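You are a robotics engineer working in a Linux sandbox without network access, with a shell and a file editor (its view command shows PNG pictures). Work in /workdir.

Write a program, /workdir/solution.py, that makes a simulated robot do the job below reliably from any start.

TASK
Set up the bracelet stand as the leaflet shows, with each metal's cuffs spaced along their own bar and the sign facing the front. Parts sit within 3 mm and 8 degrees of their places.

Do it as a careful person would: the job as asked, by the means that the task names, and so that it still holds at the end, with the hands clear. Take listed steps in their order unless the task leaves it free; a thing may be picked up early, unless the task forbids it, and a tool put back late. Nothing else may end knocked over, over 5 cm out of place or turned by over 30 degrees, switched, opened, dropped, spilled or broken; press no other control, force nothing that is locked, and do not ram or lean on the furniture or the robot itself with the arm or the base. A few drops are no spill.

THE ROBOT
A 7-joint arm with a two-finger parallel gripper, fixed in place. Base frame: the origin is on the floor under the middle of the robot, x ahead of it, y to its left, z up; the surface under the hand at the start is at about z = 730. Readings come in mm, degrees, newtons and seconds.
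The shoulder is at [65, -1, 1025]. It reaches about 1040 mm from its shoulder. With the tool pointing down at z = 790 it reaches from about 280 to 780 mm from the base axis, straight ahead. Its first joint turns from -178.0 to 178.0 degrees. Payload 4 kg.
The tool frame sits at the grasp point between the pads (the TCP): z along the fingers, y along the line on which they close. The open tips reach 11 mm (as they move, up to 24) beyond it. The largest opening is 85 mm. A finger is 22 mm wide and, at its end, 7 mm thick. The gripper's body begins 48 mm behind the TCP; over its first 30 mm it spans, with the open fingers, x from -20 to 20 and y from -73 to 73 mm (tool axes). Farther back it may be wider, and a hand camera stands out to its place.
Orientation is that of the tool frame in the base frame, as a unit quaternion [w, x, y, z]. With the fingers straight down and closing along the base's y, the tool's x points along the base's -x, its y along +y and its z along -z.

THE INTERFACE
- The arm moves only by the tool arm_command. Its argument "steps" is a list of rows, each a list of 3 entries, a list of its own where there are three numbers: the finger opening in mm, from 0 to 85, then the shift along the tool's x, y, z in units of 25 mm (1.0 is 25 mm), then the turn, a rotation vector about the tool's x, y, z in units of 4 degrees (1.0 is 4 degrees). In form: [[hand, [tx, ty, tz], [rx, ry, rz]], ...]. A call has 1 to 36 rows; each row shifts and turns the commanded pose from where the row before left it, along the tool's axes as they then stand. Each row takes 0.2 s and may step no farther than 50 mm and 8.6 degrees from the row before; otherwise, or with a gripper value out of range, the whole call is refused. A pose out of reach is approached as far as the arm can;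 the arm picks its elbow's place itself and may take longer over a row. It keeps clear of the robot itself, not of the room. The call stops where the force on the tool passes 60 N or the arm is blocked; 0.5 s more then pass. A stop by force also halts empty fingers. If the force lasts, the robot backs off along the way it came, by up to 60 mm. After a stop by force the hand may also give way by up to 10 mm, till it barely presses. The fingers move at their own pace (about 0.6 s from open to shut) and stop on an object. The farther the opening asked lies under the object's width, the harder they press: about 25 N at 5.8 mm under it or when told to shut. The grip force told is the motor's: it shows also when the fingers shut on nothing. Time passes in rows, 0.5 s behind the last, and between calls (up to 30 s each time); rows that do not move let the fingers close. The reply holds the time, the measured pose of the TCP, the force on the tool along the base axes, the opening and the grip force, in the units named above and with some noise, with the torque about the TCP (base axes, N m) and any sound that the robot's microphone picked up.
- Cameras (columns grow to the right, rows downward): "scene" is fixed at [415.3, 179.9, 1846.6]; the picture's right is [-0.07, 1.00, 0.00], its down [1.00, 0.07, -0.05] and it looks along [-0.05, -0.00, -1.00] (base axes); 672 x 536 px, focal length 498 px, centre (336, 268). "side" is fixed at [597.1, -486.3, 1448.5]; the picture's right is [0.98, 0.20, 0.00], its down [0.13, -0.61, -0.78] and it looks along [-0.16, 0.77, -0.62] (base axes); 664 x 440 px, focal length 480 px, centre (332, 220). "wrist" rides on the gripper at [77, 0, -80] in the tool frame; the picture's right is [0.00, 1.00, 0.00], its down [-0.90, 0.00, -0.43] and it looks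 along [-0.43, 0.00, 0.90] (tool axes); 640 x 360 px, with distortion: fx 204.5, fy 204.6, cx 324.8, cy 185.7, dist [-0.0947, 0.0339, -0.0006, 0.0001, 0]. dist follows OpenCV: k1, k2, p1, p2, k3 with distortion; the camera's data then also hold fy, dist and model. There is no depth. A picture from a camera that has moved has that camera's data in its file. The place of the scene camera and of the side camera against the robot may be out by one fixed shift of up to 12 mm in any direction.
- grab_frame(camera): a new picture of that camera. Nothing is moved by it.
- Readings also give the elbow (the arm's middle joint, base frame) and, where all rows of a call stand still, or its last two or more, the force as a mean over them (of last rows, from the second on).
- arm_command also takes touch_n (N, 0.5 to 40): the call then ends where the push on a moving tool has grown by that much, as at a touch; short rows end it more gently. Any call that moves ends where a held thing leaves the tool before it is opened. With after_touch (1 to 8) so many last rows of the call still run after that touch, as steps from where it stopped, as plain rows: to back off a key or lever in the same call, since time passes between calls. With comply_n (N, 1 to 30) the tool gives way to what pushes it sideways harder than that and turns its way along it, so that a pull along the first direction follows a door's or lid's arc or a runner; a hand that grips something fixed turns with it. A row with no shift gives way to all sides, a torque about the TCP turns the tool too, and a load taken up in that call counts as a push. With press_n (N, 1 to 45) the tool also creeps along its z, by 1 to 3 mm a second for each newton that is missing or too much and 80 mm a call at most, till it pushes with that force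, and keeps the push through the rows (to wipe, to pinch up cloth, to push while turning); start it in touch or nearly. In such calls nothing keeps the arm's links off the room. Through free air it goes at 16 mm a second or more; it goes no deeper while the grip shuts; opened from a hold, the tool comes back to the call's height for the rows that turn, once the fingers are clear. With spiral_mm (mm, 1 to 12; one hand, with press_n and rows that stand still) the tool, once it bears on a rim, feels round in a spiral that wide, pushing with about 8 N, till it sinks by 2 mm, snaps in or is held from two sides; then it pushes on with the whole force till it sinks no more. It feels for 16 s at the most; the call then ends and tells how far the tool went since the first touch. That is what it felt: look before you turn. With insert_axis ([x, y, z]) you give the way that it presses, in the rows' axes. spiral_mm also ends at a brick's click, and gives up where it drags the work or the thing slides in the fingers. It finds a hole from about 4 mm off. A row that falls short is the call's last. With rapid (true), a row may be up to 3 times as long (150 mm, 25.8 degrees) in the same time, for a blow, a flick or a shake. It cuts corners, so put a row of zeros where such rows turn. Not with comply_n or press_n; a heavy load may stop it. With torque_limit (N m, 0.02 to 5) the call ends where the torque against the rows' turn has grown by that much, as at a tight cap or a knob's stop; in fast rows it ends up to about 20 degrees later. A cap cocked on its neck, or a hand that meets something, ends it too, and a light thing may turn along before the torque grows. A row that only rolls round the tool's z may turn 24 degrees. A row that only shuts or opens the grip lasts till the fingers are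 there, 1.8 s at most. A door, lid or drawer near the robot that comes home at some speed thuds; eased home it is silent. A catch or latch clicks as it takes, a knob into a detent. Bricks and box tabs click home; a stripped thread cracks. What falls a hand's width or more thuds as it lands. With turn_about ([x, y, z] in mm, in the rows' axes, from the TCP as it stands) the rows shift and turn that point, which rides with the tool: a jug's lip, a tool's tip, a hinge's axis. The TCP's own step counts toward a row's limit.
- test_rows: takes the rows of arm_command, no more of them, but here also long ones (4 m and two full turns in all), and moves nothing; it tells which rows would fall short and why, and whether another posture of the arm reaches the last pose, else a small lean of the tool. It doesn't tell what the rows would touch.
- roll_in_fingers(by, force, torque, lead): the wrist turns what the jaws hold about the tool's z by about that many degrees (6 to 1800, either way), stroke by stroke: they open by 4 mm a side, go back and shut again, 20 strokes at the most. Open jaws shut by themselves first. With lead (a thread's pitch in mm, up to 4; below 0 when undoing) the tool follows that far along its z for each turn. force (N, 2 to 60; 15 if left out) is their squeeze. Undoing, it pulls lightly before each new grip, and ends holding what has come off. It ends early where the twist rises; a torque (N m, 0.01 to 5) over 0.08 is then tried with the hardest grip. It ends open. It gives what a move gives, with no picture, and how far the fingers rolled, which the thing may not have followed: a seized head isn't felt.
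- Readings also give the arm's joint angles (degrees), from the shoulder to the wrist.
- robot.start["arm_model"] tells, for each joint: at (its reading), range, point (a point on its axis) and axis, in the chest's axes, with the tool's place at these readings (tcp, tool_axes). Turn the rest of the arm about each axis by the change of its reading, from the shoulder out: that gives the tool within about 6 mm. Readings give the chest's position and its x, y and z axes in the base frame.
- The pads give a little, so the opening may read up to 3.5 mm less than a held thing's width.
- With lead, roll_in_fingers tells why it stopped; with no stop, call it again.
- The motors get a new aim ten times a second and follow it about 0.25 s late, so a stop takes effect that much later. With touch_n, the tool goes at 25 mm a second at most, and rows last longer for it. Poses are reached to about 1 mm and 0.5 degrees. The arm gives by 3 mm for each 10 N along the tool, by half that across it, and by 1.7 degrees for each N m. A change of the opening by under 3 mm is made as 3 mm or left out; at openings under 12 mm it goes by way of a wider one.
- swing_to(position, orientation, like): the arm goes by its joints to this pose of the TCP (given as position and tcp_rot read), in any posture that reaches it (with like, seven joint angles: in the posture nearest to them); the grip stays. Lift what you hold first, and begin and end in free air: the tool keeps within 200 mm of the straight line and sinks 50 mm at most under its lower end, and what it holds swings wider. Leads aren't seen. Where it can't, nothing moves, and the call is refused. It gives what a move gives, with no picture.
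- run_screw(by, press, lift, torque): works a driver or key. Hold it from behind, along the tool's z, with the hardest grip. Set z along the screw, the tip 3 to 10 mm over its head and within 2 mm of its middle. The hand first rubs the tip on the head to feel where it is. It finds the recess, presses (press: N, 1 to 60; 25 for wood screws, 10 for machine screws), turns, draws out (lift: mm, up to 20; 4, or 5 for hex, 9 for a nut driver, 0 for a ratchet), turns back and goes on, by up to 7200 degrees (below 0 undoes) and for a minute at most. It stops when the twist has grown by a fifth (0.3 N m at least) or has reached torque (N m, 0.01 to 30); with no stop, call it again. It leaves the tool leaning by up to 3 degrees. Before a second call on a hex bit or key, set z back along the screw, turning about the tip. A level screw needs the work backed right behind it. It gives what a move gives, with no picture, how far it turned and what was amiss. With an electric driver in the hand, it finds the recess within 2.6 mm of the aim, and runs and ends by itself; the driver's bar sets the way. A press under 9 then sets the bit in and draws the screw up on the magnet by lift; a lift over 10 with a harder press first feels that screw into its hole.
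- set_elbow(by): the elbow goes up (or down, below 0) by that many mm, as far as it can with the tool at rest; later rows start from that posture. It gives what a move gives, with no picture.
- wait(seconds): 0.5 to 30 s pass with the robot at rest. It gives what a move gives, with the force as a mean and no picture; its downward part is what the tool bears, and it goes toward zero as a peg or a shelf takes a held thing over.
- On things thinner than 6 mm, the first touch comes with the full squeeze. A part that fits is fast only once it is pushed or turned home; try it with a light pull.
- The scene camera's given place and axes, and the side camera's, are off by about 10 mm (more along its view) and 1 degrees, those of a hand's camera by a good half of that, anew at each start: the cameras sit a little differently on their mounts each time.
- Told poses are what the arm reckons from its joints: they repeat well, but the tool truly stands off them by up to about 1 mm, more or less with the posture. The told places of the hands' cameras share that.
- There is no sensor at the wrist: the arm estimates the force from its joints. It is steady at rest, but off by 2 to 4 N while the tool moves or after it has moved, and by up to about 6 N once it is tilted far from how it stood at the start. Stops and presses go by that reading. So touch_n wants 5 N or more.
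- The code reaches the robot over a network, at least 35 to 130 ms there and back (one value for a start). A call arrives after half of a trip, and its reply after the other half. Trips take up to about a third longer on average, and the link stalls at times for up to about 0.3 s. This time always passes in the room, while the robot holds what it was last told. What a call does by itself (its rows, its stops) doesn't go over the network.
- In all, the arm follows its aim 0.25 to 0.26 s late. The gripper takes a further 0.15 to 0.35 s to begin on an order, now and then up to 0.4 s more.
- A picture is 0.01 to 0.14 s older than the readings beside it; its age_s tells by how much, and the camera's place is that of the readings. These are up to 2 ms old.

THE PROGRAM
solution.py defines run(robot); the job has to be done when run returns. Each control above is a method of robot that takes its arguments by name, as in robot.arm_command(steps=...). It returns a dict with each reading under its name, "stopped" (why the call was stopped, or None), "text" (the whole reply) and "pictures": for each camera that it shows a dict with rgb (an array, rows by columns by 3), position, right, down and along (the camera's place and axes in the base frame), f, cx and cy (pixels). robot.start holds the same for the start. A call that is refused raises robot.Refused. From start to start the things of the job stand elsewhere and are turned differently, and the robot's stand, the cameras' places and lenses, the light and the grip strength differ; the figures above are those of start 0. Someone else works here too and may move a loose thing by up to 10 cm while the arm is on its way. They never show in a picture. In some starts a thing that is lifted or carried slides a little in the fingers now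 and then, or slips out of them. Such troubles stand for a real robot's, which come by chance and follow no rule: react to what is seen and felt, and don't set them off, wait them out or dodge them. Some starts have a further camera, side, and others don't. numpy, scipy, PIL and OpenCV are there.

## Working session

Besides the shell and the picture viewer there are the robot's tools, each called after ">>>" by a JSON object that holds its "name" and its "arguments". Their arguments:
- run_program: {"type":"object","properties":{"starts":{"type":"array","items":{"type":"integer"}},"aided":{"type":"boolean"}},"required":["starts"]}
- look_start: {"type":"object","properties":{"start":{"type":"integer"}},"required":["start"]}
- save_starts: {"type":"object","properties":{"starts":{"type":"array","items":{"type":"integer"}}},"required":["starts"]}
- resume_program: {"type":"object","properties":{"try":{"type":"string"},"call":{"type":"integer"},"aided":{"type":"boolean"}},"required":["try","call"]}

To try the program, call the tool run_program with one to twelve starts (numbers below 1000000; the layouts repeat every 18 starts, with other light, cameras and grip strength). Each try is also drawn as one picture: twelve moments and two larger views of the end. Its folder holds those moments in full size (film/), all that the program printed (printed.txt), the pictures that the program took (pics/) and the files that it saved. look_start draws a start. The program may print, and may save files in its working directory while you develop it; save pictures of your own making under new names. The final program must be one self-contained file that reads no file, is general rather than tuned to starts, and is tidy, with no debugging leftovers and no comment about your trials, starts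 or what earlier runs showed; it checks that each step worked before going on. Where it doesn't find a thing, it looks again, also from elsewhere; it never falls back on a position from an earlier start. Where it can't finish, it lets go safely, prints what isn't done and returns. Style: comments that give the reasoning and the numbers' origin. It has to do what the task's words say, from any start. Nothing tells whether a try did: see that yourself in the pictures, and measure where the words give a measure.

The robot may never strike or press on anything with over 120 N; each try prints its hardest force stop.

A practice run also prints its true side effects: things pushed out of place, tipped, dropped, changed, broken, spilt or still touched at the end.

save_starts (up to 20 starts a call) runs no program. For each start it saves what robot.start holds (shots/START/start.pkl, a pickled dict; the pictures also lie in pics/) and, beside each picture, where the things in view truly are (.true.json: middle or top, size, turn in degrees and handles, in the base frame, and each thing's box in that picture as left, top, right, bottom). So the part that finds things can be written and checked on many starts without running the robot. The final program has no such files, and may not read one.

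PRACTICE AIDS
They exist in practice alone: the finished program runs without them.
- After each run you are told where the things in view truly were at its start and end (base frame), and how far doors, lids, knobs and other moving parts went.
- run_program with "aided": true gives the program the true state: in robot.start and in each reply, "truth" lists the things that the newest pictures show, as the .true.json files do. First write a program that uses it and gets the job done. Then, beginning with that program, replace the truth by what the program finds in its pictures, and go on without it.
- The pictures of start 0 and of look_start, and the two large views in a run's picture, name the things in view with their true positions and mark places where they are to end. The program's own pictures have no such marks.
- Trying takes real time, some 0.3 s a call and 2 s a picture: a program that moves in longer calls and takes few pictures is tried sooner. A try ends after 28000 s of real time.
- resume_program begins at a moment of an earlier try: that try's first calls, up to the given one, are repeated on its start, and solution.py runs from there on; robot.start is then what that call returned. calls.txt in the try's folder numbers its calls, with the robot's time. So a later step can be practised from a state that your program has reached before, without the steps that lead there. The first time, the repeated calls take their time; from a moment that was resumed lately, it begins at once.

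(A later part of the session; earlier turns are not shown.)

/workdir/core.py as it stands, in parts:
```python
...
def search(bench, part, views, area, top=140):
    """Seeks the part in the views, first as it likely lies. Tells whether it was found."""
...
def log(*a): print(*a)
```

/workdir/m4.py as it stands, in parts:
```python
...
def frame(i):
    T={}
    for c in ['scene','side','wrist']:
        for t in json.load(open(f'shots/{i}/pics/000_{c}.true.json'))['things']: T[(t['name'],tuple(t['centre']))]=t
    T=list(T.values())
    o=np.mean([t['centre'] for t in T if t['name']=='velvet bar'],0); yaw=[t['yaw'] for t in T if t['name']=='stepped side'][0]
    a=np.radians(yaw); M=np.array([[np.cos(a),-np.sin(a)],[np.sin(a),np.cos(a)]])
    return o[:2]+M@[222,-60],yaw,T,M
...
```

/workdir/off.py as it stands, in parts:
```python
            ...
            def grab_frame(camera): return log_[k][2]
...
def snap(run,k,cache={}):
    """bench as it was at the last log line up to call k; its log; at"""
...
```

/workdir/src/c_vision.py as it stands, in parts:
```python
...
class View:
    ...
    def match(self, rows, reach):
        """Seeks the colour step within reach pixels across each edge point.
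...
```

```bash
cd /workdir && grep -h "seat [0-9]" runs/01[0-9]*/log.txt runs/02*/log.txt | wc -l; cat > t54.py <<'E'
import glob,re,collections
# first attempts per kind
st=collections.Counter()
for f in sorted(glob.glob('runs/*/log.txt')):
    run=f.split('/')[1]
    if int(run[:3])<9: continue
    kind=None
    for l in open(f):
        m=re.match(r'\[(\d+)\] plan (\w+ \w+|\w+)',l)
        if m: kind=re.sub(r' -?\d+$','',m.group(2)).split()[-1]; pl=l
        m=re.match(r'\[(\d+)\]\s+seat (\d) (\w+) (\[.*?\]) (\[.*?\]) (\[.*?\])',l)
        if m:
            a=int(m.group(2)); d=[float(x) for x in m.group(4)[1:-1].split()]
            st[kind,a]+=1
            if kind=='side' and (a>0 or d[2]>4): print(run,m.group(1),kind,a,m.group(3),d,m.group(5),m.group(6))
print(sorted(st.items()))
E
python3 t54.py
```

```text
705
015_start33 75 side 0 False [0.65, -3.91, 6.06] [-10.6, 1.0, 18.1] [0.5, 18.4, -0.5, 124.9, 0.2, 36.9, -1.1]
015_start33 80 side 1 False [-0.14, 1.97, 1.8] [0.9, 0.8, 6.0] [-0.2, 20.4, -1.9, 123.6, 1.4, 37.2, -2.7]
017_start45 68 side 0 False [0.84, -1.25, 10.48] [-5.6, -6.5, 17.7] [25.1, 31.7, -0.8, 99.0, -4.0, 40.2, 21.8]
017_start45 73 side 1 False [-0.33, 0.21, 0.55] [-1.6, 0.6, 1.5] [24.7, 32.8, -1.8, 99.0, -2.9, 39.4, 20.8]
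018_start0 64 side 0 False [0.95, -2.67, 9.57] [-7.3, -6.6, 18.6] [71.2, 56.7, 87.8, 109.9, 111.2, -76.2, -97.9]
018_start0 70 side 1 False [-0.29, 0.21, 0.47] [0.1, -0.7, -1.2] [68.4, 49.1, 75.5, 108.3, 118.8, -65.5, -104.6]
018_start1 116 side 0 False [-0.5, 2.38, 6.78] [1.9, 5.1, 10.6] [76.6, 58.6, 9.6, 69.5, 41.1, 84.2, 49.7]
018_start1 121 side 1 False [0.4, -0.02, 2.26] [-0.7, 1.0, 3.6] [76.9, 58.4, 9.5, 71.2, 41.7, 82.7, 46.4]
018_start5 64 side 0 True [0.71, -0.82, 12.74] [-0.7, -0.8, 0.6] [-51.7, 30.1, -11.1, 103.3, -3.6, 41.0, 44.9]
018_start5 69 side 1 True [0.73, 0.43, 12.65] [-0.3, -0.1, 1.6] [-52.6, 30.4, -12.3, 102.9, -2.9, 41.2, 45.0]
018_start5 74 side 2 True [0.53, 0.17, 13.4] [1.2, -0.7, 1.5] [-53.4, 30.6, -12.9, 102.7, -3.3, 41.6, 45.4]
018_start5 79 side 3 True [0.69, -0.04, 13.0] [1.2, -1.7, 0.8] [-53.0, 30.4, -12.5, 102.9, -3.7, 41.3, 45.3]
018_start5 84 side 4 True [2.64, -2.59, 12.61] [1.8, -4.2, -0.2] [-53.2, 30.4, -11.8, 103.1, -4.6, 41.3, 46.6]
022_start14 161 side 0 False [0.61, 3.13, 7.01] [4.0, 3.3, 13.6] [94.7, 64.7, 22.0, 56.8, 24.4, 95.8, -128.3]
022_start14 166 side 1 False [0.4, -0.12, -0.09] [0.8, -1.5, 2.1] [96.0, 64.0, 22.7, 59.7, 24.1, 93.0, -131.3]
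022_start15 62 side 0 True [0.62, -0.33, 9.38] [-0.2, -0.8, -0.9] [-33.2, 19.3, 4.1, 123.8, -15.0, 29.7, 49.5]
022_start15 67 side 1 False [-0.02, -1.12, 8.47] [-8.3, 3.5, 19.6] [-38.9, 18.7, -1.5, 125.8, -15.8, 26.3, 51.3]
022_start15 72 side 2 False [0.17, 4.87, 6.28] [5.8, 1.2, 11.6] [-32.5, 21.6, 1.5, 120.0, -7.1, 33.4, 39.7]
022_start15 77 side 3 False [0.44, 0.38, 7.46] [-3.3, 0.0, 15.9] [-42.7, 18.6, -4.5, 127.6, -20.3, 23.1, 56.4]
022_start15 84 side 4 False [0.35, 0.8, 6.48] [-1.1, 0.7, 12.3] [-31.0, 21.4, 3.8, 120.0, -8.3, 34.3, 41.2]
022_start15 89 side 5 False [0.62, 3.74, 9.61] [4.1, 2.1, 19.9] [-46.4, 18.4, -8.7, 127.8, -18.7, 22.2, 55.3]
022_start15 96 side 6 True [-6.66, -3.55, 15.04] [-1.0, 0.4, 1.3] [-32.8, 17.6, -1.6, 124.8, -1.1, 28.2, 32.2]Traceback (most recent call last):
  File "/workdir/t54.py", line 16, in <module>
    print(sorted(st.items()))
          ~~~~~~^^^^^^^^^^^^
TypeError: '<' not supported between instances of 'str' and 'NoneType'
```

```bash
cd /workdir && cat > t55.py <<'E'
from off import *
run='022_start15'
lg=None
for k in (61,62,66,67,71,72,76,77,83,84,88,89,95,96,136,137):
    b,lg,at=snap(run,k)
    T=b.tool
    r=lg[k][2]
    R=b.frame[:3,:3]
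    print(k,np.round(T[:3,3],1),'zaxis',np.round(np.degrees(T[:2,2]),2),'yaw',np.round(np.degrees(np.arctan2(T[1,1],T[0,1])),2),'F',np.round(R.T@r['ft_force'],1),'M',np.round(R.T@r['moment'],2),(r['stopped'] or '')[:20], r['gripper_width'])
E
OMP_NUM_THREADS=1 python3 t55.py; sed -n 1,80p src/b_kit.py
```

```text
61 [110.8   5.1 121.6] zaxis [-5.87 13.05] yaw 0.05 F [ 0.8 -0.1  0.2] M [ 0.04  0.06 -0.06]  8.8
62 [100.6   8.1 109.2] zaxis [-0.04 10.11] yaw 0.04 F [ 0.8 -0.2 -0.9] M [ 0.17  0.09 -0.25] stopped in row 17: t 8.8
66 [ 90.5  12.2 118.4] zaxis [6.03 9.23] yaw 0.02 F [-0.1  0.6  1.5] M [-0.23  0.03 -0.23]  8.8
67 [100.    7.  108.6] zaxis [ 0.11 12.49] yaw 0.15 F [-3.5 -8.3 19.6] M [ 0.19 -0.1  -0.15]  8.8
71 [ 89.9   5.2 117.8] zaxis [5.99 9.57] yaw -0.09 F [ 0.6 -1.9 -0.8] M [0.22 0.08 0.09]  8.8
72 [100.2  14.2 105.3] zaxis [0.09 6.25] yaw 0.19 F [-1.2  5.8 11.6] M [-0.2   0.07 -0.14]  8.8
76 [110.2  11.9 117.4] zaxis [-5.79 11.02] yaw 0.05 F [-3.   0.6 -0.5] M [-0.24 -0.45 -0.18]  8.8
77 [100.4   8.8 108. ] zaxis [ 0.1  14.95] yaw -0.19 F [ 0.  -3.3 15.9] M [0.24 0.31 0.01]  8.8
83 [109.3   6.3 116.5] zaxis [-5.92  9.34] yaw 0.06 F [0.2 0.3 1. ] M [-0.03  0.04  0.01]  8.8
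84 [100.3  10.6 105.8] zaxis [-0.14  5.68] yaw 0.03 F [-0.7 -1.1 12.3] M [-0.03  0.03 -0.21]  8.8
88 [ 91.6  11.8 114.7] zaxis [ 5.96 13.3 ] yaw -0.2 F [0.5 1.  0.4] M [-0.12  0.15 -0.08]  8.8
89 [100.6  11.8 110.5] zaxis [ 0.29 15.97] yaw 0.24 F [-2.1  4.1 19.9] M [-0.26 -0.11 -0.27]  8.8
95 [ 90.6   6.6 116.1] zaxis [5.64 9.23] yaw 0.5 F [ 1.4 -0.1  0.9] M [-0.11  0.28 -0.06]  8.8
96 [ 93.3   6.8 114.9] zaxis [4.02 8.62] yaw -0.37 F [-0.4 -1.   1.3] M [-0.09  0.06 -0.12] stopped in row 10: t 8.8
136 [110.    4.3 122.1] zaxis [-5.88 12.67] yaw 179.9 F [-0.5 -1.1 -1. ] M [ 0.11  0.12 -0.2 ]  8.8
137 [100.4   8.4 101.2] zaxis [-0.04 10.05] yaw 179.93 F [-1.   0.5  2.3] M [-0.17 -0.11 -0.19]  8.8
# ---------------------------------------------------------------- the kit

MAT_Z, TABLE_Z = -18, -27
TABLE_HEIGHT = 730                                   # in the robot's frame, as the task gives it
TABLE = ((0, 215, TABLE_Z), (1134, 780))              # middle of the top, size
MAT = ((35, 30, MAT_Z), (860, 320))
BOARD = ((35, -10, 0), (320, 210))
SLOT_U, SLOT_SIZE = 100, (10, 121)
SIGN_V, SIGN_SLOT_SIZE = -103.7, (141.4, 7)
HOLE, HOLE_SIZE = (160, -40), (14.8, 14.8)
TAB_DEPTH, PEG_DEPTH, SIGN_DEPTH = 13.5, 13, 12
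NOTCHES = ((-62, 55), (0, 85), (62, 115))            # v and z of their floors, front to back
BAR_RADIUS, BAR_END = 12, 12
CUFF_RADIUS, CUFF_WALL, CUFF_WIDTH = 29, 1.8, 13
CUFF_PLACES = (-55, 0, 55)                           # along the bar, from the view "from above"
CUFF_METALS = ("copper", "brass", "aluminium")       # front to back, as the leaflet shows
FLANGE_TOP, RING_HEIGHT = 10.5, 8.4
RACK_V, RACK_U, RAIL_TOP = (-70, 30, 130), (246, 424), 44
RACK_PLACES = (287, 335, 383)
SIDE_HOLDERS = ((-329, 70), (-377, 70))
BAR_PLACES = ((-167, 60), (-222, 60), (-277, 60))
SIGN_HOLDER, HOLDER_TOP = (-237, -102), -8
HALF_TURN = (np.eye(4), turn(Z, 180))


def side_shape():
    outline = [(-85, 0), (-60, 0), (-60, -TAB_DEPTH), (60, -TAB_DEPTH), (60, 0), (85, 0)]
    solids = [box((0, 0, -TAB_DEPTH / 2), (9, 120, TAB_DEPTH))]
    for (v, floor), (front, back) in zip(NOTCHES[::-1], ((31, 85), (-31, 31), (-85, -31))):
        top = floor + 15
        outline += [(back, top), (v + 9, top), (v + 6.5, top - 2.5), (v + 6.5, floor),
                    (v - 6.5, floor), (v - 6.5, top - 2.5), (v - 9, top), (front, top)]
        solids += [link((front, floor / 2), (back, floor / 2), floor, 9),
                   link((front, floor + 7.5), (v - 8, floor + 7.5), 15, 9),
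                   link((v + 8, floor + 7.5), (back, floor + 7.5), 15, 9)]
    return Shape([prism_edges(outline, 9)], solids)


def bar_shape():
    velvet = lathe_edges([(0, -94), (BAR_RADIUS, -94), (BAR_RADIUS, 94), (0, 94)], 5)
    ends = [((s * 103, 0, 0), (18, BAR_END, BAR_END)) for s in (-1, 1)]
    return Shape([moved_edges(turn(Y, 90), velvet)] + [box_edges(*end, 2) for end in ends],
                 [cylinder((0, 0, 0), BAR_RADIUS, 188, True)] + [box(*end) for end in ends],
                 [half @ turn(X, roll) for half in HALF_TURN for roll in (0, 90, 180, 270)])


def cuff_shape():
    def arc(radius, count):                          # the gap at the bottom spans 64 degrees
        angles = np.radians(np.linspace(-58, 238, count))
        return radius * np.c_[np.cos(angles), np.sin(angles)]

    outline = np.vstack([arc(CUFF_RADIUS, 45), arc(CUFF_RADIUS - CUFF_WALL, 45)[::-1]])
    middle = arc(CUFF_RADIUS - CUFF_WALL / 2, 15)
    solids = [link(a, b, 1.2, CUFF_WIDTH) for a, b in zip(middle, middle[1:])]
    return Shape([prism_edges(outline, CUFF_WIDTH, creases=False)], solids, HALF_TURN)


def post_shape():
    profile = [(0, 0), (14.6, 0), (14.6, FLANGE_TOP), (8.3, FLANGE_TOP), (8.3, 40), (2, 62), (0, 62)]
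    return Shape([lathe_edges(profile), PEG.edges],
                 [*PEG.solids, cylinder((0, 0, 5), 14.6, 10), cylinder((0, 0, 25), 8.3, 30),
                  cylinder((0, 0, 45), 5.4, 10), cylinder((0, 0, 56), 2, 12)],
                 [turn(Z, angle) for angle in (0, 90, 180, 270)])


def ring_shape():
    low, high = -RING_HEIGHT / 2, RING_HEIGHT / 2
    edges = lathe_edges([(9, low), (11, low), (11, high), (9, high), (9, low), (11, low)])
    corners = [10 * heading(angle)[:2] for angle in range(0, 361, 45)]
    walls = [link(a, b, 1.2, RING_HEIGHT).moved(turn(Y, 90)) for a, b in zip(corners, corners[1:])]
    return Shape([edges], walls, (np.eye(4), turn(X, 180)))


def fixture_shape():
    """What is fixed: mat, board, racks and holders."""
    edges = [flat_edges(*MAT, -1, 10), flat_edges(*BOARD, 1, 5),
             flat_edges((0, SIGN_V, 0), SIGN_SLOT_SIZE, -1, 3),
             flat_edges((*HOLE, 0), HOLE_SIZE, -1, 2)]
    edges += [flat_edges((s * SLOT_U, 0, 0), SLOT_SIZE, -1, 3) for s in (-1, 1)]
    solids = [box(np.subtract(top, (0, 0, depth / 2)), (*size, depth))
```

```bash
cd /workdir && cat > solution.py <<'E'
import numpy as np, cv2
from scipy.spatial.transform import Rotation
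def run(robot):
    r=robot.start
    def R(r):
        w,x,y,z=r['tcp_rot']; return Rotation.from_quat([x,y,z,w]).as_matrix()
    def show(t,r): print(t,np.round(r['position'],1),np.round(Rotation.from_matrix(R(r)@R(robot.start).T).as_rotvec(degrees=True),2),r['ft_force'],r['moment'],r['gripper_width'],(r['stopped'] or '')[:30])
    show('start',r)
    for c in r['pictures']: print(c)
    for c in ('wrist','scene','side'):
        try: cv2.imwrite(f'my_{c}.png',robot.grab_frame(camera=c)['pictures'][c]['rgb'][...,::-1])
        except Exception as e: print(e)
    def go(d,rot=(0,0,0),n=2):
        nonlocal r
        t=R(r).T@np.array(d,float)/25/n; a=R(r).T@np.array(rot,float)/4/n
        r=robot.arm_command(steps=[[0,t.tolist(),a.tolist()]]*n+[[0,[0,0,0],[0,0,0]]]*2); show((d,rot),r)
    go((0,0,-3)); go((0,0,-2))
    cv2.imwrite('my_wrist2.png',robot.grab_frame(camera='wrist')['pictures']['wrist']['rgb'][...,::-1])
    for d in ((2,0,0),(-4,0,0),(2,0,0),(0,2,0),(0,-4,0),(0,2,0)): go(d)
    for a in ((0,0,1),(0,0,-2),(0,0,1)): go((0,0,0),a)
    go((0,0,-2))
E
```

```text
(no output)
```

>>> {"name": "resume_program", "arguments": {"try": "022_start15", "call": 62}}

```text
start 15: the program ran to its end; ended at 169 s after 16 calls; force stops 0; side effects: display side1 is still touched; picture: runs/023_start15/film.png
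truly, at the start (base frame, mm): stepped side middle [441.0, 284.0, 811.0], turned -90.0 degrees; stepped side middle [441.0, 236.0, 811.0], turned -90.0 degrees; velvet bar middle [431.0, 184.0, 751.0], turned 0.0 degrees; velvet bar middle [431.0, 129.0, 751.0], turned 0.0 degrees; velvet bar middle [431.0, 74.0, 751.0], turned 0.0 degrees; copper cuff middle [401.0, -428.0, 776.0], turned -90.0 degrees; copper cuff middle [301.0, -380.0, 776.0], turned -90.0 degrees; copper cuff middle [501.0, -476.0, 776.0], turned -90.0 degrees; brass cuff middle [301.0, -476.0, 776.0], turned -90.0 degrees; brass cuff middle [401.0, -380.0, 776.0], turned -90.0 degrees; brass cuff middle [501.0, -428.0, 776.0], turned -90.0 degrees; aluminium cuff middle [501.0, -380.0, 776.0], turned -90.0 degrees; aluminium cuff middle [401.0, -476.0, 776.0], turned -90.0 degrees; aluminium cuff middle [301.0, -428.0, 776.0], turned -90.0 degrees; shop sign middle [269.0, 144.0, 760.0], turned -90.0 degrees; ring post middle [572.0, -155.0, 767.0], turned -123.0 degrees
truly, at the end (base frame, mm): stepped side middle [441.0, 284.0, 811.0], turned -90.0 degrees; stepped side middle [372.0, -193.0, 818.0], turned -90.0 degrees; velvet bar middle [431.0, 184.0, 751.0], turned 0.0 degrees; velvet bar middle [431.0, 129.0, 751.0], turned 0.0 degrees; velvet bar middle [431.0, 74.0, 751.0], turned 0.0 degrees; copper cuff middle [401.0, -428.0, 776.0], turned -90.0 degrees; copper cuff middle [301.0, -380.0, 776.0], turned -90.0 degrees; copper cuff middle [501.0, -476.0, 776.0], turned -90.0 degrees; brass cuff middle [301.0, -476.0, 776.0], turned -90.0 degrees; brass cuff middle [401.0, -380.0, 776.0], turned -90.0 degrees; brass cuff middle [501.0, -428.0, 776.0], turned -90.0 degrees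; aluminium cuff middle [501.0, -380.0, 776.0], turned -90.0 degrees; aluminium cuff middle [401.0, -476.0, 776.0], turned -90.0 degrees; aluminium cuff middle [301.0, -428.0, 776.0], turned -90.0 degrees; shop sign middle [269.0, 144.0, 760.0], turned -90.0 degrees; ring post middle [572.0, -155.0, 767.0], turned -123.0 degrees
start [ 379.4 -193.8  865.9] [0. 0. 0.] [-0.2, -0.8, -0.9] [0.09, -0.17, -0.25] 8.8 stopped in row 17: the force o
((0, 0, -3), (0, 0, 0)) [ 379.9 -193.9  862.8] [ 0.12  0.23 -0.1 ] [-2.1, -0.2, 0.0] [0.0, -0.1, -0.26] 8.8 
((0, 0, -2), (0, 0, 0)) [ 379.6 -194.1  861.4] [ 0.01  0.11 -0.11] [-0.2, -0.8, -0.3] [0.08, 0.08, -0.24] 8.8 
((2, 0, 0), (0, 0, 0)) [ 380.5 -193.1  860.9] [0.   0.46 0.  ] [-2.4, -1.5, 1.0] [0.02, 0.25, -0.23] 8.8 
((-4, 0, 0), (0, 0, 0)) [ 378.7 -193.8  861.2] [-0.11 -0.34 -0.01] [-1.1, -0.2, -1.9] [-0.08, -0.27, -0.33] 8.8 
((2, 0, 0), (0, 0, 0)) [ 379.7 -193.8  860.7] [ 0.   -0.11  0.  ] [-2.2, -0.5, -1.7] [-0.04, -0.2, -0.32] 8.8 
((0, 2, 0), (0, 0, 0)) [ 379.9 -192.4  860.9] [-0.34 -0.   -0.03] [-1.6, -2.3, -1.9] [-0.19, -0.09, -0.26] 8.8 
((0, -4, 0), (0, 0, 0)) [ 380.  -194.7  861.3] [ 0.35 -0.   -0.08] [-2.8, 2.7, -3.4] [0.12, -0.27, -0.33] 8.8 
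((0, 2, 0), (0, 0, 0)) [ 380.2 -194.2  861.2] [0.   0.11 0.  ] [-3.1, -0.7, 1.3] [0.18, -0.01, -0.28] 8.8 
((0, 0, 0), (0, 0, 1)) [ 379.7 -193.9  861.1] [-0.05 -0.11  0.57] [-1.1, -1.1, -4.4] [0.26, -0.27, -0.47] 9.2 
((0, 0, 0), (0, 0, -2)) [ 380.  -193.7  860.9] [-0.05 -0.   -0.7 ] [-1.3, -1.4, -0.9] [0.2, -0.26, 0.17] 9.2 
((0, 0, 0), (0, 0, 1)) [ 380.1 -193.8  861. ] [ 0.02 -0.   -0.23] [-1.2, -1.1, -0.3] [0.2, -0.18, -0.18] 9.2 
((0, 0, -2), (0, 0, 0)) [ 380.3 -193.4  858.9] [ 0.02 -0.   -0.23] [-1.8, -0.2, -1.2] [0.05, -0.26, -0.17] 9.2
```

```bash
cd /workdir && cat src/g_survey.py
```

```text
# ---------------------------------------------------------------- finding things

WORK_AREA = np.array([(-530, -180), (595, 405)])     # the table, as far back as the arm reaches
LETTERS = 0.015      # the brightness varies by about 0.05 over lettering, by under 0.01 on a blank face


def near_views(bench, target, distance, yaw, tilt=0):
    """Viewpoints onto target, those most like the one asked for first."""
    choices = itertools.product(range(-180, 180, 15), range(-40, 50, 10), (0, 30, 60, 120, 180))
    for by, new_tilt, farther in sorted(choices, key=lambda c: abs(c[0]) / 2 + abs(c[1] - tilt) + c[2] / 2):
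        yield bench.viewpoint(target, distance + farther, yaw + by, new_tilt)


def look_around(bench, target, distance, yaws):
    """Views of target from these sides, or from as near them as the arm gets."""
    views = []
    for yaw in yaws:
        if bench.visit(T for T in near_views(bench, target, distance, yaw, -15) if all(
                apart(T @ bench.mount, view.camera)[0] > distance / 4 for view in views)):
            views.append(bench.look())
    return views


def close_views(bench, part, T):
    return look_around(bench, apply(T, part.shape.middle), 125 + 0.7 * part.shape.radius, (90, 210, -30))


def find_stand(bench):
    """Sets the frame to some mm. Returns a picture from high over the base board."""
    arm, pictures = bench.arm, bench.robot.start["pictures"]
    frame = find_mat(pictures.values())
    if not any(arm.face(share * arm.azimuth()) for share in (1, 0.7, 0.3)):
        raise Stuck("the arm does not get into its working posture")
    for azimuth in (0, 45, 0, -45):
        if frame is None and arm.face(azimuth):      # the arm may have hidden the mat: look past it
            frame = find_mat([bench.picture(camera) for camera in pictures])
    if frame is None:
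        raise Stuck("the mat with the kit is not to be seen")
    bench.frame = bench.surveyed_frame = frame
    bench.visit(near_views(bench, BOARD[0], 430, 90))
    picture = bench.picture()
    closer = find_mat([picture])
    if closer is not None and apart(closer, frame)[0] < 60:
        bench.frame = bench.surveyed_frame = closer
    return picture


def tour(bench, aside=0):
    """Pictures of the whole work area. They differ widely in direction, which is what tells the
    camera's error on its mount from an error in the stand's place."""
    pictures = []
    for u, v, yaw, tilt in ((-240, 30, 90, 0), (-90, 150, 170, -10), (-20, -60, 180, -20),
                            (110, 170, 90, 30), (340, 170, 45, 20), (440, 20, 45, 25),
                            (250, -70, 0, -10)):
        if bench.visit(near_views(bench, (u + aside, v, MAT_Z), 270, yaw + aside, tilt)):
            pictures.append(bench.picture())
    return pictures


def find_leaflet(bench, leaflet, views):
    """It stands behind the board, and the hand has to keep clear of it."""
    for view in views:
        view.explain(bench.solids([leaflet]))
    turns = [turn(Z, yaw) for yaw in range(-20, 21, 2)]
    fits = [fit(LEAFLET, T, views, [], (20, 20, 0.3, 1, 0.2, 4), reaches=(9, 6, 4, 2.5))
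            for T in scan(LEAFLET, turns, views, [], (-90, 270, 100), (135, 455, 115), 5, 4)]
    leaflet.T = max(fits, key=lambda result: result[1])[0]


def refit(bench, part, views, T, sigma, **options):
    """Fits the part from T. Returns the pose, the share of its edge points that fit, their number."""
    return fit(part.shape, T, views, bench.solids([part]) + FIXTURES.solids, sigma, **options)


def settled(part, T):
    """T set exactly upright or flat on the ground, if it is that to within the error of a fit;
    else only lifted out of the ground, which shadows make a fit sink into."""
    def gap_under(T):
        points = apply(T, part.shape.skin)
        return np.min(points[:, 2] - ground(points[:, 0], points[:, 1], -2))

    axis, middle = T[:3, :3] @ part.axis, apply(T, part.shape.middle)
    off = (lean_of(axis) + 45) % 90 - 45
    level = pose(middle) @ turn(unit(np.cross(axis, Z)), off) @ pose(-middle) @ T
    if -5 < gap_under(level) < 2.5 and abs(off) < 200 / part.shape.radius:
        return up(-gap_under(level)) @ level
    return up(-gap_under(T)) @ T if -5 < gap_under(T) < 0 else T


def candidates(bench, part, views, low, high, leans, count, guesses=()):
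    """Poses with the part's middle between low and high, and their likeness, the best first."""
    shape, others = part.shape, bench.solids([part]) + FIXTURES.solids[2:]   # all but mat and board
    plain = [thing for thing in bench.things
             if thing.shape in (SIDE, BAR) and thing.shape is not shape and not thing.lost]
    for view in views:
        view.explain(bench.solids([part, *plain]) + FIXTURES.solids[2:], plain)
    spacing = np.clip(shape.radius / 13, 2.5, 5)
    fineness = 2 if guesses and shape.radius < 50 else 1     # a small part in a small space: that is cheap
    step = np.degrees(3 * spacing / shape.radius) / fineness
    turns = orientations(part.axis, leans, step, part.spins, part.stances)
    found, obstacles = [], bench.obstacles([part])
    thick = [solid for solid in obstacles if solid.half.min() > 4.5]
    for T in [*guesses, *scan(shape, turns, views, thick, low, high, spacing, count * fineness, fineness)]:
        close, tried = nearest(views, apply(T, shape.middle), 5), [T]
        for reaches in ((1.6 * spacing, spacing, 2, 1.5), (2.5, 1.5))[:1 + (len(part.fine_spins) > 1)]:
            tried[-1] = max((tried[-1] @ turn(part.axis, spin) for spin in part.fine_spins),
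                            key=lambda spun: likeness(shape, spun, close, []))
            tried.append(refit(bench, part, close, tried[-1], (4, 4, 4, 10, 10, 10), axes=pose(shape.middle),
                               reaches=reaches)[0])
        # It should touch something and reach into nothing; in a slot it is up to 9 mm inside the board.
        for T in tried:
            gap = abs(clearance(apply(T, shape.edges[:, :3]), obstacles))
            if gap < 9.5:
                found.append((T, likeness(shape, T, close, others) - 0.015 * max(gap - 2, 0)))
    found.sort(key=lambda result: -result[1])
    middles = [apply(T, shape.middle) for T, _ in found]
    return [result for k, result in enumerate(found)
            if all(np.linalg.norm(middles[k] - better) > 20 for better in middles[:k])]


def confirm(bench, part, T):
    """Looks closely from three sides. If the part is about at T, notes its pose and returns True."""
    shape, middle, views = part.shape, apply(T, part.shape.middle), close_views(bench, part, T)
    groups = [[lean for lean in leans if abs(lean - lean_of(T[:3, :3] @ part.axis)) < 65] for leans in part.leans]
    found = [result for leans in groups if leans
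             for result in candidates(bench, part, views, middle - 12, middle + 12, leans, 4, [T])]
    for T, _ in sorted(found, key=lambda result: -result[1])[:1]:
        others = bench.solids() + FIXTURES.solids[2:]
        fits = [refit(bench, part, views, T @ turn(part.axis, spin), (1, 1, 1, 8, 8, 8),
                      axes=pose(shape.middle), reaches=(3, 2, 1.5))[0] for spin in part.fine_spins]
        T = settled(part, max(fits, key=lambda spun: likeness(shape, spun, views, others)))
        share, alike = refit(bench, part, views, T, None, reaches=())[1], likeness(shape, T, views, others)
        log('  confirm', part.name, to_twist(T), round(share, 2), round(alike, 2), len(views), round(clearance(apply(T, shape.edges[:, :3]), bench.obstacles([part])), 1))  # DBG
        # Share and likeness add up to 0.85 and more where it is, to 0.75 at most on clutter.
        if share > part.good_fit and alike > max(0.2, 0.8 - share):
            if part.T is not None:
                T = min((T @ twin for twin in shape.twins), key=lambda twin: apart(twin, part.T)[1])
            part.T, part.lost = T, False
            part.colour = tint(bench, part, T, views)
    return not part.lost


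def search(bench, part, views, area, top=140):
    """Seeks the part in the views, first as it likely lies. Tells whether it was found."""
    doubtful = []
    for leans in part.leans:
        found = candidates(bench, part, views, (*area[0], TABLE_Z + 3), (*area[1], top), leans,
                           int(20 + part.shape.radius / 2))
        log('  search', part.name, leans, [(*apply(T, part.shape.middle).round().tolist(), round(float(a), 2)) for T, a in found[:4]])  # DBG
        likely = [T for T, alike in found[:2] if alike > 0.26]
        if any(confirm(bench, part, T) for T in likely):
            return True
        doubtful += [result for result in found[len(likely):] if result[1] > 0.1]
    doubtful.sort(key=lambda result: -result[1])
    return any(confirm(bench, part, T) for T, _ in doubtful[:3])


def take_stock(bench, spot):
    """Looks around a spot after a trouble, and finds the mat anew: it lies loose. Returns the views."""
    pictures = [view.picture for view in look_around(bench, (*spot[:2], 0), 300, (0, 90, 180, 270))]
    before = bench.surveyed_frame
    share = bench.calibrate(pictures, mount_too=False)
    if share < 0.6:
        bench.surveyed_frame = find_mat(pictures)
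        if bench.surveyed_frame is None or bench.calibrate(pictures, mount_too=False) < 0.6:
            bench.frame = bench.surveyed_frame = before
            raise Stuck("the mat is not where it was")
    log('  stock', round(share, 2), to_twist(inverse(before) @ bench.frame))  # DBG
    for thing in bench.things:
        if thing.T is not None and not over(MAT, *thing.T[:2, 3]):
            thing.T = inverse(bench.frame) @ before @ thing.T
    return [bench.view(picture) for picture in pictures]


def recheck(bench, views):
    """Notes the parts that the views, and then closer ones, show to have left their places."""
    def is_gone(part, shown_in):
        _, share, seen = refit(bench, part, shown_in, part.T, (0.7, 0.7, 0.7, 1, 1, 1))
        if seen > 60 and share < 0.8 * part.good_fit: log('  recheck', part.name, part.T[:3, 3], round(share, 2), seen)  # DBG
        return seen > 60 and share < 0.8 * part.good_fit

    for part in bench.things:
        if isinstance(part, Part) and not part.lost:
            part.lost = (is_gone(part, nearest(views, apply(part.T, part.shape.middle), 3))
                         and is_gone(part, close_views(bench, part, part.T) or views))


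def still_at(bench, part, T, views):
    """Whether the lost part is about at T after all, perhaps askew; notes its pose if so."""
    middle, leans = apply(T, part.shape.middle), lean_of(T[:3, :3] @ part.axis) + np.array([0, 7, -7, 14, -14])
    found = candidates(bench, part, views, middle - 25, middle + 25, leans, 12, [T])
    log('  still at', part.name, [(*apply(T, part.shape.middle).round().tolist(), round(float(a), 2)) for T, a in found[:2]])  # DBG
    return any(alike > 0.24 and confirm(bench, part, T) for T, alike in found[:1])


def find(bench, part):
    """Finds a lost part: where it last stood or was to go, around where it was lost, then anywhere."""
    if part.T is not None:
        spot, reach = apply(part.T, part.shape.middle), 150 + part.shape.radius / 2
        below = [T for T in part.aims[-1:] if np.linalg.norm((T - part.T)[:2, 3]) < 60]
        views = take_stock(bench, spot)
        found = (any(still_at(bench, part, T, views) for T in [part.stood_at, *below])
                 or search(bench, part, views, np.clip([spot[:2] - reach, spot[:2] + reach], *WORK_AREA))
                 or any(is_on_post(bench, part, T) for T in below))
        recheck(bench, views)
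        if found:
            return
    for aside in (40, -40):
        if search(bench, part, [bench.view(picture) for picture in tour(bench, aside)], WORK_AREA, 80):
            return
    raise Stuck(f"the {part.name} is nowhere to be seen")


def find_all(bench):
    """Finds all lost parts, the large ones first, as the hand has to stay over their height.

    Where they have the same shape, their metals tell which is which.
    """
    found = []
    for _ in range(12):
        lost = sorted((part for part in bench.things if part.lost), key=lambda part: -part.shape.radius)
        if not lost:
            break
        find(bench, lost[0])
        found.append(lost[0])
    else:
        raise Stuck("the parts do not stay where they are seen")
    for a, b in itertools.permutations(found, 2):
        if a.shape is b.shape and not any(tints is None for tints in (a.metal, b.metal, a.colour, b.colour)):
            if (a.metal - b.metal) @ (a.colour - b.colour) < 0:
                a.T, a.colour, b.T, b.colour = b.T, b.colour, a.T, a.colour


def tint(bench, part, T, views):
    """Logs of red over green and of green over blue where the part's outer wall is, if it is at T."""
    if part.wall is None:
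        return None
    points, colours = apply(T, part.wall), [np.zeros((0, 3))]
    outwards = unit(points - T[:3, 3])
    for view in nearest(views, T[:3, 3], 4):
        facing = (unit(view.eye - points) * outwards).sum(axis=1) > 0.3
        shown = points[facing & view.unhidden(points, bench.solids())]
        colours.append(sample(view.image, view.project(shown)[0]) + 4)
    colours = np.vstack(colours)
    colours = colours[colours.max(axis=1) < 250]     # highlights have no colour
    return np.median(np.log(colours[:, :2] / colours[:, 1:]), axis=0) if len(colours) > 4 else None


def low_look(bench, part, target, others):
    """A list of the view onto target from 25 degrees over the table, from another side than the
    other views; empty if the hand gets to no such place."""
    solids = [s for s in bench.solids([part]) + FIXTURES.solids[2:] if s.distance(target[None])[0] > 18]

    def viewpoints():
        for distance, tilt, yaw in itertools.product((130, 160, 200, 250), (-35, -25, -15), range(0, 360, 15)):
            eye, T = target + distance * heading(yaw, 25), hand_down(yaw, tilt)
            if all(unit(eye - target) @ unit(view.eye - target) < 0.85 for view in others) and not any(
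                    solid.hides(target[None], eye, 10)[0] for solid in solids):
                yield pose(eye - (T @ bench.mount)[:3, 3]) @ T

    return [bench.look()] if bench.visit(viewpoints()) else []


def is_on_post(bench, part, place):
    """Whether the part is a ring that has dropped onto the post; notes that place if so.

    Its edges lie too near the post's to tell, but from low down its colour does. The bare shaft is
    yellower by 0.1 at its foot than higher up, a brass ring by 0.5, a silver one by -0.1.
    """
    views = []
    for _ in range(2 if isinstance(part, Ring) and over(BOARD, *place[:2, 3]) else 0):
        views += low_look(bench, part, place[:3, 3], views)
        metal, wood = (tint(bench, part, T, views) for T in (place, shift(*HOLE, 34)))
        log('  on post', metal, wood, len(views))  # DBG
        if metal is not None and wood is not None and abs(metal[1] - wood[1] - 0.1) > 0.15:
            part.T, part.lost = place, False
            break
    return not part.lost


def turn_of_peg(bench, post):
    """Fits the square peg of the standing post, which shows under the flange only from low down."""
    views = []
    for _ in range(3):
        views += low_look(bench, post, post.T[:3, 3] - 7 * Z, views)
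    T, share, _ = refit(bench, post, views, post.T, post.play)
    if views and share < post.good_fit:
        post.lost = True
        raise Trouble("the post is not where it was")
    others = bench.solids([post]) + FIXTURES.solids + [s.moved(T) for s in POST.solids[1:]]
    fits = [fit(PEG, T @ turn(Z, yaw), views, others, (0.2, 0.2, 0.2, 0.1, 0.1, 6), reaches=(2.5, 1.5, 1.5))
            for yaw in range(0, 90, 10)]
    log('  peg', len(views), round(share, 2), [(round(float(to_twist(f[0])[5] % 90)), round(f[1] * f[2])) for f in fits])  # DBG
    post.T = pose(T[:3, 3], max(fits, key=lambda result: result[1] * result[2])[0][:3, :3])


def lettering(bench, sign, T, views):
    """How much the brightness varies from letter to letter, on the two halves of the front that the
    sign would have at T; None if no view shows that face."""
    x, z = np.meshgrid(np.arange(-50, 50.0), np.r_[10:18, 25:33])
    points = apply(T, np.dstack([x, np.full_like(x, -3), z]))
    best, variation = 0.25, None
    for view in views:
        shown = view.unhidden(points.reshape(-1, 3), bench.solids([sign]) + FIXTURES.solids)
        facing = shown.mean() * unit(view.eye - points[8, 50]) @ -T[:3, 1]
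        if facing > best:
            patch = np.log(sample(view.image, view.project(points)[0]).sum(axis=2) + 10)
            detail = np.abs(cv2.blur(patch, (3, 3)) - cv2.blur(patch, (15, 3))) * shown.reshape(x.shape)
            best, variation = facing, [np.median(half) for half in np.split(detail, 2)]
    log('  lettering', round(best, 2), variation and np.round(variation, 4).tolist())  # DBG
    return variation


def read_sign(bench, sign):
    """Turns the sign's pose so that its lettering is at the front and in the upper half."""
    middle, back = pose(SIGN.middle), np.degrees(np.arctan2(sign.T[1, 1], sign.T[0, 1]))
    views = look_around(bench, apply(sign.T, SIGN.middle), 150, (back, back + 180))
    T, share, _ = refit(bench, sign, views, sign.T, sign.slack())
    if views and share < sign.good_fit:
        sign.lost = True
        raise Trouble("the sign is not where it was")
    flipped = T @ turn(Z, 180)
    front, rear = (lettering(bench, sign, side, views) for side in (T, flipped))
    if (rear and max(rear) > LETTERS) or (front and max(front) < LETTERS and not rear):
        T, front = flipped, rear
    if front and front[0] > max(LETTERS, front[1]):
        T = T @ middle @ turn(Y, 180) @ inverse(middle)
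    sign.T = T
```

```bash
cd /workdir && for s in 1 7 9 14; do echo == $s; grep -E "inspect .* cuff|recheck|nudge" runs/022_start$s/log.txt | sed 's/  */ /g' | cut -c1-110; done
```

```text
== 1
[185] inspect aluminium cuff [-1.11 -2.53 0.19 -0.11 1.43 0.57] 0.92 62 349.2
[189] inspect aluminium cuff [-1.11 -1.26 0.1 0.69 1.38 0.55] 0.63 144 354.6
[207] inspect aluminium cuff [-0.29 -1.73 0.17 -0.09 1.32 1.23] 0.86 65 382.9
[255] inspect aluminium cuff [ 1.05 -0.83 0.11 -0.41 -0.01 1.75] 0.7 90 511.5
[272] inspect aluminium cuff [-4.01 0.41 0.74 0.49 -1.6 2.03] 0.73 102 549.8
[277] inspect aluminium cuff [-2.03 0.06 0.89 1.01 -0.19 -1.62] 0.84 152 561.8
[296] inspect aluminium cuff [-0.23 -2.17 0.15 -0.08 1.15 0.01] 0.92 62 592.1
[314] inspect brass cuff [-0.09 0.07 -0.03 0.02 1.06 -0.31] 0.9 59 619.7
[368] inspect brass cuff [-2.8 -0.55 0.01 0.14 -1.12 -0.09] 0.8 60 754.1
[372] inspect brass cuff [-1.35 -0.47 -0.97 -0.51 0.49 1.28] 0.85 104 760.1
[390] inspect brass cuff [ 0.97 -0.05 -0.01 -0.01 0.2 0.63] 0.11 46 804.5
[394] inspect brass cuff [ 1.41 -0.23 -0.16 -0.01 -0.85 0.69] 0.13 97 814.6
[396] inspect brass cuff [ 1. -0.09 0.07 -0.18 0.25 1.35] 0.11 205 817.1
[438] inspect brass cuff [-2.94 -0.05 -0.19 0.07 -0.77 -0.25] 0.78 58 948.9
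[442] inspect brass cuff [-1.41 -0.85 -0.37 -1.84 0.13 1.44] 0.78 104 955.1
[495] inspect brass cuff [-0.92 0.08 0.61 1.32 -1.17 -0.82] 0.86 105 1088.2
[515] inspect brass cuff [ 0.79 -0.22 -0.01 -0.01 0.36 1.37] 0.92 49 1124.7
[534] inspect brass cuff [-0.24 -1.01 -0. -0.12 0.85 -0.19] 0.88 59 1153.2
[551] inspect copper cuff [-0.13 -1.7 0.09 -0.35 1.08 -0.04] 0.98 59 1178.2
[570] inspect copper cuff [ 0.64 -0.53 0.06 0.1 0.84 -0.65] 0.83 60 1207.6
[590] inspect copper cuff [ 1.13 -0.94 -0.04 -0.11 0.9 -0.11] 0.9 62 1238.4
== 7
[192] inspect aluminium cuff [-0.12 -2.37 0.21 -0.19 -0.23 0.62] 0.98 60 360.2
[196] inspect aluminium cuff [-0.09 -2.69 0.88 0.24 -0.28 0.65] 0.84 150 365.7
[200] inspect aluminium cuff [-0.17 -2.83 0.91 2.74 -0.25 0.36] 0.74 240 369.8
[200] plan nudge aluminium cuff 4.4 13 [-55. 62. 105.8 0. 0. 0. ]
[214] inspect aluminium cuff [-0.44 0.75 -0.03 0.14 0.01 0.88] 1.0 57 387.6
[279] inspect aluminium cuff [ 1.88 -0.1 0.3 -2.23 0.25 -1.09] 0.78 73 552.5
[298] inspect aluminium cuff [-0.05 -0.68 0.25 -3.37 1.77 -0.89] 0.58 92 592.8
[359] inspect aluminium cuff [ 5.68 -0.88 0.92 -0.1 0.13 2. ] 0.72 92 749.8
[363] inspect aluminium cuff [ 6.55 -0.96 1.03 -0.34 -1.52 -0.14] 0.66 189 758.8
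[367] inspect aluminium cuff [ 3.18 -0.96 1.23 -5.14 -0.74 2.76] 0.44 273 763.9
[386] plan nudge aluminium cuff 5.0 13 [ 0. 62. 105.8 0. 0. 0. ]
[398] inspect aluminium cuff [ 0.56 0.51 0.08 -0.09 -0.33 1.14] 0.97 64 837.7
[484] inspect aluminium cuff [0.23 1.04 0.11 0.17 0.43 0.66] 0.92 59 1048.1
[501] inspect brass cuff [-0.46 0.3 -0.06 0.08 -0.02 0.22] 0.88 59 1075.3
[520] inspect brass cuff [-1.54 -0.23 0.04 -0.03 0.07 1.07] 0.84 49 1104.7
[567] inspect brass cuff [ 1.18 0.75 -0.12 -0.07 -0.55 0.95] 0.86 51 1208.7
[585] inspect copper cuff [ 0.24 -1.2 0.03 -0.19 -0.38 0.61] 0.92 59 1235.7
[634] inspect copper cuff [ 0.67 -2.43 0.23 -0.15 -0.33 0.38] 0.86 59 1342.2
[636] inspect copper cuff [ 0.49 -3.45 0.27 -6.2 0.01 0.21] 0.81 147 1347.7
[638] inspect copper cuff [ 0.44 -3.26 0.54 -2.05 0.09 -0.02] 0.75 248 1350.6
[638] plan nudge copper cuff 4.1 13 [ 0. -62. 45.8 0. 0. 0. ]
[651] inspect copper cuff [-0.36 -0.66 0.06 0. -0.43 1.35] 0.91 54 1366.4
[707] inspect copper cuff [-0.23 1.17 0.09 0.18 0.59 -0.03] 0.69 52 1490.0
== 9
[213] inspect aluminium cuff [ 0.17 -0.92 0.04 0.11 -0.85 0.11] 1.0 60 439.4
[264] inspect aluminium cuff [ 0.16 -0.84 0.11 -0.06 0.58 -0.12] 0.94 52 543.1
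[281] inspect aluminium cuff [ 0.43 -1.43 0.17 0.01 -1.11 0.78] 0.98 60 570.9
[333] inspect brass cuff [ 0.57 0.11 0.03 -0.03 0.83 0.6 ] 0.31 54 687.8
[336] inspect brass cuff [-0.2 0.15 -0.34 2.04 0.53 -0.62] 0.33 176 693.2
[340] inspect brass cuff [ 0.64 0.5 -0.53 0.92 0.79 -0.62] 0.3 272 697.7
[379] inspect brass cuff [-0.39 -0.72 0.07 -0.98 -0.49 -0.61] 0.54 90 820.4
[398] inspect brass cuff [ 0.16 -0.17 -0.08 0.95 -0.28 -0.14] 0.94 70 864.7
[417] inspect brass cuff [ 1.3 -1.15 0.18 0.19 -1.16 1.01] 0.93 54 896.4
[436] inspect brass cuff [ 0.97 -1.43 0.16 0.17 -1.08 0.43] 0.92 59 924.3
[455] inspect brass cuff [ 0.41 -1.26 0.19 0.18 -0.9 0.6 ] 0.96 54 952.6
[510] inspect copper cuff [-0.33 -1.03 0.15 0.21 -0.28 0.89] 1.0 53 1062.0
[529] inspect copper cuff [ 0.08 -0.84 0.1 0.13 -0.04 0.01] 1.0 47 1091.6
[583] inspect copper cuff [ 1.42 0.92 0.31 0.04 0.57 -1.29] 0.81 68 1238.5
[602] inspect copper cuff [ 2.59 -0.94 -0.02 -0.07 0.4 -0.26] 0.03 58 1288.5
[606] inspect copper cuff [-1.35 0.45 -0.39 -0.04 0.15 -2.26] 0.13 145 1298.0
[608] inspect copper cuff [ 1.12 0.66 0.15 0.01 -0.73 2.49] 0.18 259 1300.9
[645] inspect copper cuff [ 3.68 0.21 0.26 1.5 -1.19 1.87] 0.6 53 1420.9
[649] inspect copper cuff [ 0.2 0.26 0.37 1.23 -0.44 1.33] 0.76 171 1428.0
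[668] inspect copper cuff [ 1.16 0.21 -0.1 1.46 -0.22 -0.52] 0.96 67 1474.5
[688] inspect copper cuff [ 0.74 -1.39 0.19 0.18 -0.97 0.74] 0.96 54 1504.9
== 14
[94] recheck bar [-166.6 60.22 -5.61] 0.25 465
[101] recheck bar [-166.6 60.22 -5.61] 0.24 439
[123] recheck aluminium cuff [286.62 130.21 17.3 ] 0.37 147
[265] inspect aluminium cuff [-0.02 0.18 0.09 -0.04 0.23 0.65] 1.0 48 590.6
[282] inspect aluminium cuff [ 1.82 -0.96 0.1 -0.03 -0.73 0.26] 1.0 50 618.5
[299] inspect aluminium cuff [ 1.18 -0.69 0.11 0.08 0.03 -0.16] 1.0 48 644.6
[317] inspect brass cuff [ 0.16 -0.23 0.01 0.03 0.26 0.17] 0.9 50 673.8
[336] inspect brass cuff [-0.05 1.4 -0.17 -0.36 0.25 0.24] 0.73 44 703.1
[355] inspect brass cuff [-0. -2.28 0.09 0.08 -0.08 0.56] 0.92 48 732.8
[373] inspect copper cuff [-0.39 -0.95 0.08 -0.03 0.51 0.79] 1.0 48 760.0
[392] inspect copper cuff [ 0.24 -0.94 -0.07 -0.34 -0.19 0.59] 0.9 48 790.3
[441] inspect copper cuff [-0.58 1.05 -0. -0.27 -1.2 1.03] 0.82 60 899.9
[561] recheck sign [ -60.33 -125.85 25.18] 0.45 595
[746] recheck copper cuff [ 54.42 -60.95 45.8 ] 0.38 133
[758] recheck copper cuff [ 54.42 -60.95 45.8 ] 0.31 196
[758] recheck sign [344.36 115.7 22.65] 0.35 391
[767] recheck sign [344.36 115.7 22.65] 0.49 329
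[788] recheck sign [320.56 11.9 23.15] 0.49 501
[796] recheck sign [320.56 11.9 23.15] 0.47 320
[836] recheck sign [366.43 115.57 22.36] 0.34 352
[863] recheck sign [366.43 115.57 22.36] 0.39 75
[926] recheck sign [320.66 11.65 23.19] 0.28 590
[933] recheck sign [320.66 11.65 23.19] 0.44 328
[971] recheck sign [359.69 115.57 22.48] 0.39 373
[1004] recheck sign [320.61 12.11 23.18] 0.47 503
[1011] recheck sign [320.61 12.11 23.18] 0.45 312
[1138] recheck sign [347.22 135.58 35.25] 0.47 283
[1171] recheck aluminium cuff [-55.02 62.18 105.89] 0.38 78
```

```bash
cd /workdir && cat > t56.py <<'E'
import glob,re,collections,numpy as np
np.set_printoptions(precision=2,suppress=True,linewidth=200)
A=lambda s:[float(x) for x in re.split(r'[ ,]+',s.strip('[] '))]
rows=[]
for f in sorted(glob.glob('runs/*/log.txt')):
    run=f.split('/')[1]
    if int(run[:3])<15: continue
    seat=None;hand=None;slid=0;down=None
    for l in open(f):
        if '] plan' in l: seat=None; slid=0; pl=l; hands=[]
        if ' slid ' in l: slid=1
        m=re.search(r'in hand (\[.*?\])',l)
        if m: hands.append(A(m.group(1)))
        m=re.search(r'down \w+ (\[.*?\])',l)
        if m: down=A(m.group(1))
        m=re.match(r'\[(\d+)\]\s+seat (\d) (\w+) (\[.*?\]) (\[.*?\]) (\[.*?\])',l)
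        if m: seat=(int(m.group(2)),m.group(3)=='True',A(m.group(4)),A(m.group(6)))
        m=re.search(r'inspect (\w+) cuff (\[.*?\]) ([\d.]+) (\d+)',l)
        if m and seat and 'nudge' not in pl:
            d=A(m.group(2)); pm=re.search(r'cuff ([\d.-]+) ([\d.]+) (\d+) (\[.*?\])',pl); P=A(pm.group(4))
            if float(m.group(3))>0.75 and pm.group(2)=='13' and abs(P[1])<70 and abs(P[0])<60 and not seat[1] and not slid:
                s=-1 if abs(P[5])>90 else 1
                rows.append([s*d[0],s*d[1],d[2],*seat[2],s,P[1],*(np.array(hands[-1])-hands[0]),*hands[0],int(run[:3])*1000+int(run.split('start')[1])])
            seat=None
R=np.array(rows); print(len(R))
print('mean',R[:,:6].mean(0),'sd',R[:,:6].std(0))
for s in (1,-1): print(s,(R[:,6]==s).sum(),R[R[:,6]==s,:6].mean(0),R[R[:,6]==s,:6].std(0))
for v in (62,0,-62): print(v,(R[:,7]==v).sum(),R[R[:,7]==v,:6].mean(0),R[R[:,7]==v,:6].std(0))
print('corr with v',np.array([np.corrcoef(R[:,1],R[:,k])[0,1] for k in range(20)]))
print('corr with u',np.array([np.corrcoef(R[:,0],R[:,k])[0,1] for k in range(20)]))
print(np.percentile(R[:,1],[0,2,10,25,50,75,90,98,100]))
print(np.percentile(np.linalg.norm(R[:,:3],axis=1),[50,75,90,95,98,100]))
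for r in np.unique(R[:,-1]): print(int(r),R[R[:,-1]==r,1])
E
python3 t56.py
```

```text
190
mean [ 0.28 -0.61  0.06  0.08  0.13  0.27] sd [0.58 0.83 0.08 0.46 0.49 0.57]
1 184 [ 0.29 -0.63  0.06  0.08  0.15  0.24] [0.58 0.82 0.08 0.46 0.48 0.54]
-1 6 [-0.17  0.16  0.14  0.02 -0.43  1.06] [0.57 1.03 0.02 0.36 0.54 0.85]
62 70 [ 0.21 -0.58  0.1   0.07  0.12  0.49] [0.62 0.84 0.06 0.48 0.5  0.63]
0 60 [ 0.39 -0.57  0.04  0.15  0.19  0.31] [0.58 0.85 0.07 0.43 0.49 0.47]
-62 60 [ 0.25 -0.68  0.04  0.02  0.09 -0.03] [0.52 0.81 0.08 0.46 0.47 0.45]
corr with v [ 0.03  1.   -0.58  0.13 -0.25 -0.04 -0.17  0.05  0.04  0.01 -0.04  0.01  0.04 -0.06 -0.12 -0.01  0.06 -0.01 -0.04  0.  ]
corr with u [ 1.    0.03 -0.1   0.69  0.1  -0.    0.14 -0.03  0.06  0.07  0.01 -0.09 -0.08  0.04 -0.16  0.05 -0.04 -0.19 -0.09  0.08]
[-2.87 -2.49 -1.73 -1.02 -0.56 -0.08  0.31  0.83  2.25]
[0.91 1.37 2.   2.35 2.58 2.91]
15031 [-1.34 -0.21  0.03  0.45 -1.13 -1.82]
15032 [ 0.26  0.13 -0.13 -0.18 -0.64 -0.42 -0.6  -0.78]
15033 [-0.75 -0.4  -0.49 -1.01 -0.91  0.42 -0.09  0.55]
15034 [-2.31 -0.1  -0.78 -0.35]
16035 [-0.08 -0.88 -1.45 -0.77 -0.12 -0.19 -1.19 -1.01 -0.59]
16044 [-1.23 -0.78 -0.53 -0.78 -0.89  0.05 -0.11 -0.57 -0.39]
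16045 [-0.75 -0.85 -1.08  0.82 -0.91 -1.85 -2.8  -1.3 ]
17044 [ 0.87  0.58 -0.21 -0.39 -0.6  -2.37 -0.62 -0.26 -0.27]
17045 [-0.4  -0.49 -2.31  0.15 -0.52 -2.3  -0.02]
17048 [-0.42 -0.35  0.28 -0.6  -0.26  0.31  0.46]
18001 [-2.87  0.36 -1.02 -1.07 -1.62  1.59 -1.51 -2.48]
18005 [ 0.25 -0.38 -0.3  -0.06 -0.19  0.21]
19000 [ 0.13 -0.73 -0.7  -0.29  0.13 -0.43 -0.58 -0.55]
19011 [-1.12 -0.11  0.14 -1.73 -0.37 -1.77  0.04  0.   -0.71]
19013 [0.37]
20003 [-0.25  0.02 -0.46 -2.29 -1.25 -0.35 -0.03 -1.27]
20006 [-0.73  0.33  2.25  0.78  0.45]
20008 [-0.83 -0.65  0.24 -1.31 -2.4  -0.91]
20016 [-1.93 -0.11  0.11 -2.53 -0.76]
21003 [-0.56]
21008 [ 0.51 -0.37 -0.59 -0.07 -0.   -0.19 -0.24  0.95  0.13]
21011 [-0.87 -0.04 -0.53 -1.72 -0.58  0.52]
21013 [-1.37 -1.01  0.5  -0.13]
22001 [-2.53 -1.73 -2.17  0.07 -0.22 -1.01 -1.7  -0.53 -0.94]
22007 [-2.37 -1.04  0.3   0.75 -1.2  -2.43]
22009 [-0.92 -0.84 -1.43 -1.15 -1.43 -1.26 -1.03 -0.84 -1.39]
22013 [-0.83 -0.6  -1.05  0.28 -0.2  -0.18 -0.13 -0.7 ]
22014 [ 0.18 -0.96 -0.69 -0.23 -2.28 -0.95 -0.94]
```

```bash
cd /workdir && grep -l "shift(0, 0.5, 0) @ place" src_v*/* e*.py | head; sed -i 's/if int(run\[:3\])<15: continue/if not LO<=int(run[:3])<=HI: continue/; s/^rows=\[\]/import sys; LO,HI=int(sys.argv[1]),int(sys.argv[2]); rows=[]/' t56.py && python3 t56.py 3 14 | cut -c1-150; grep -h "inspect side\|inspect bar" runs/01[5-9]*/log.txt runs/02*/log.txt | python3 -c "
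import sys,re,numpy as np
d={'side':[],'bar':[]}
for l in sys.stdin:
    m=re.search(r'inspect (\w+) \[(.*?)\] ([\d.]+)',l)
    if float(m.group(3))>.7: d[m.group(1)].append([float(x) for x in m.group(2).split()])
for k,v in d.items(): print(k,len(v),np.round(np.median(v,0),2),np.round(np.std(v,0),2))"
```

```text
src_v4/f_parts.py
src_v5/f_parts.py
src_v6/f_parts.py
e2.py
side 65 [ 0.09  0.05  0.57 -0.08  0.15 -0.01] [0.21 0.18 0.4  0.16 0.15 0.11]
bar 91 [-0.11 -0.11  1.02  0.   -0.19 -0.12] [0.73 0.36 0.65 0.16 0.3  0.15]Traceback (most recent call last):
  File "/workdir/t56.py", line 13, in <module>
    if m: hands.append(A(m.group(1)))
          ^^^^^
NameError: name 'hands' is not defined. Did you mean: 'hand'?
```

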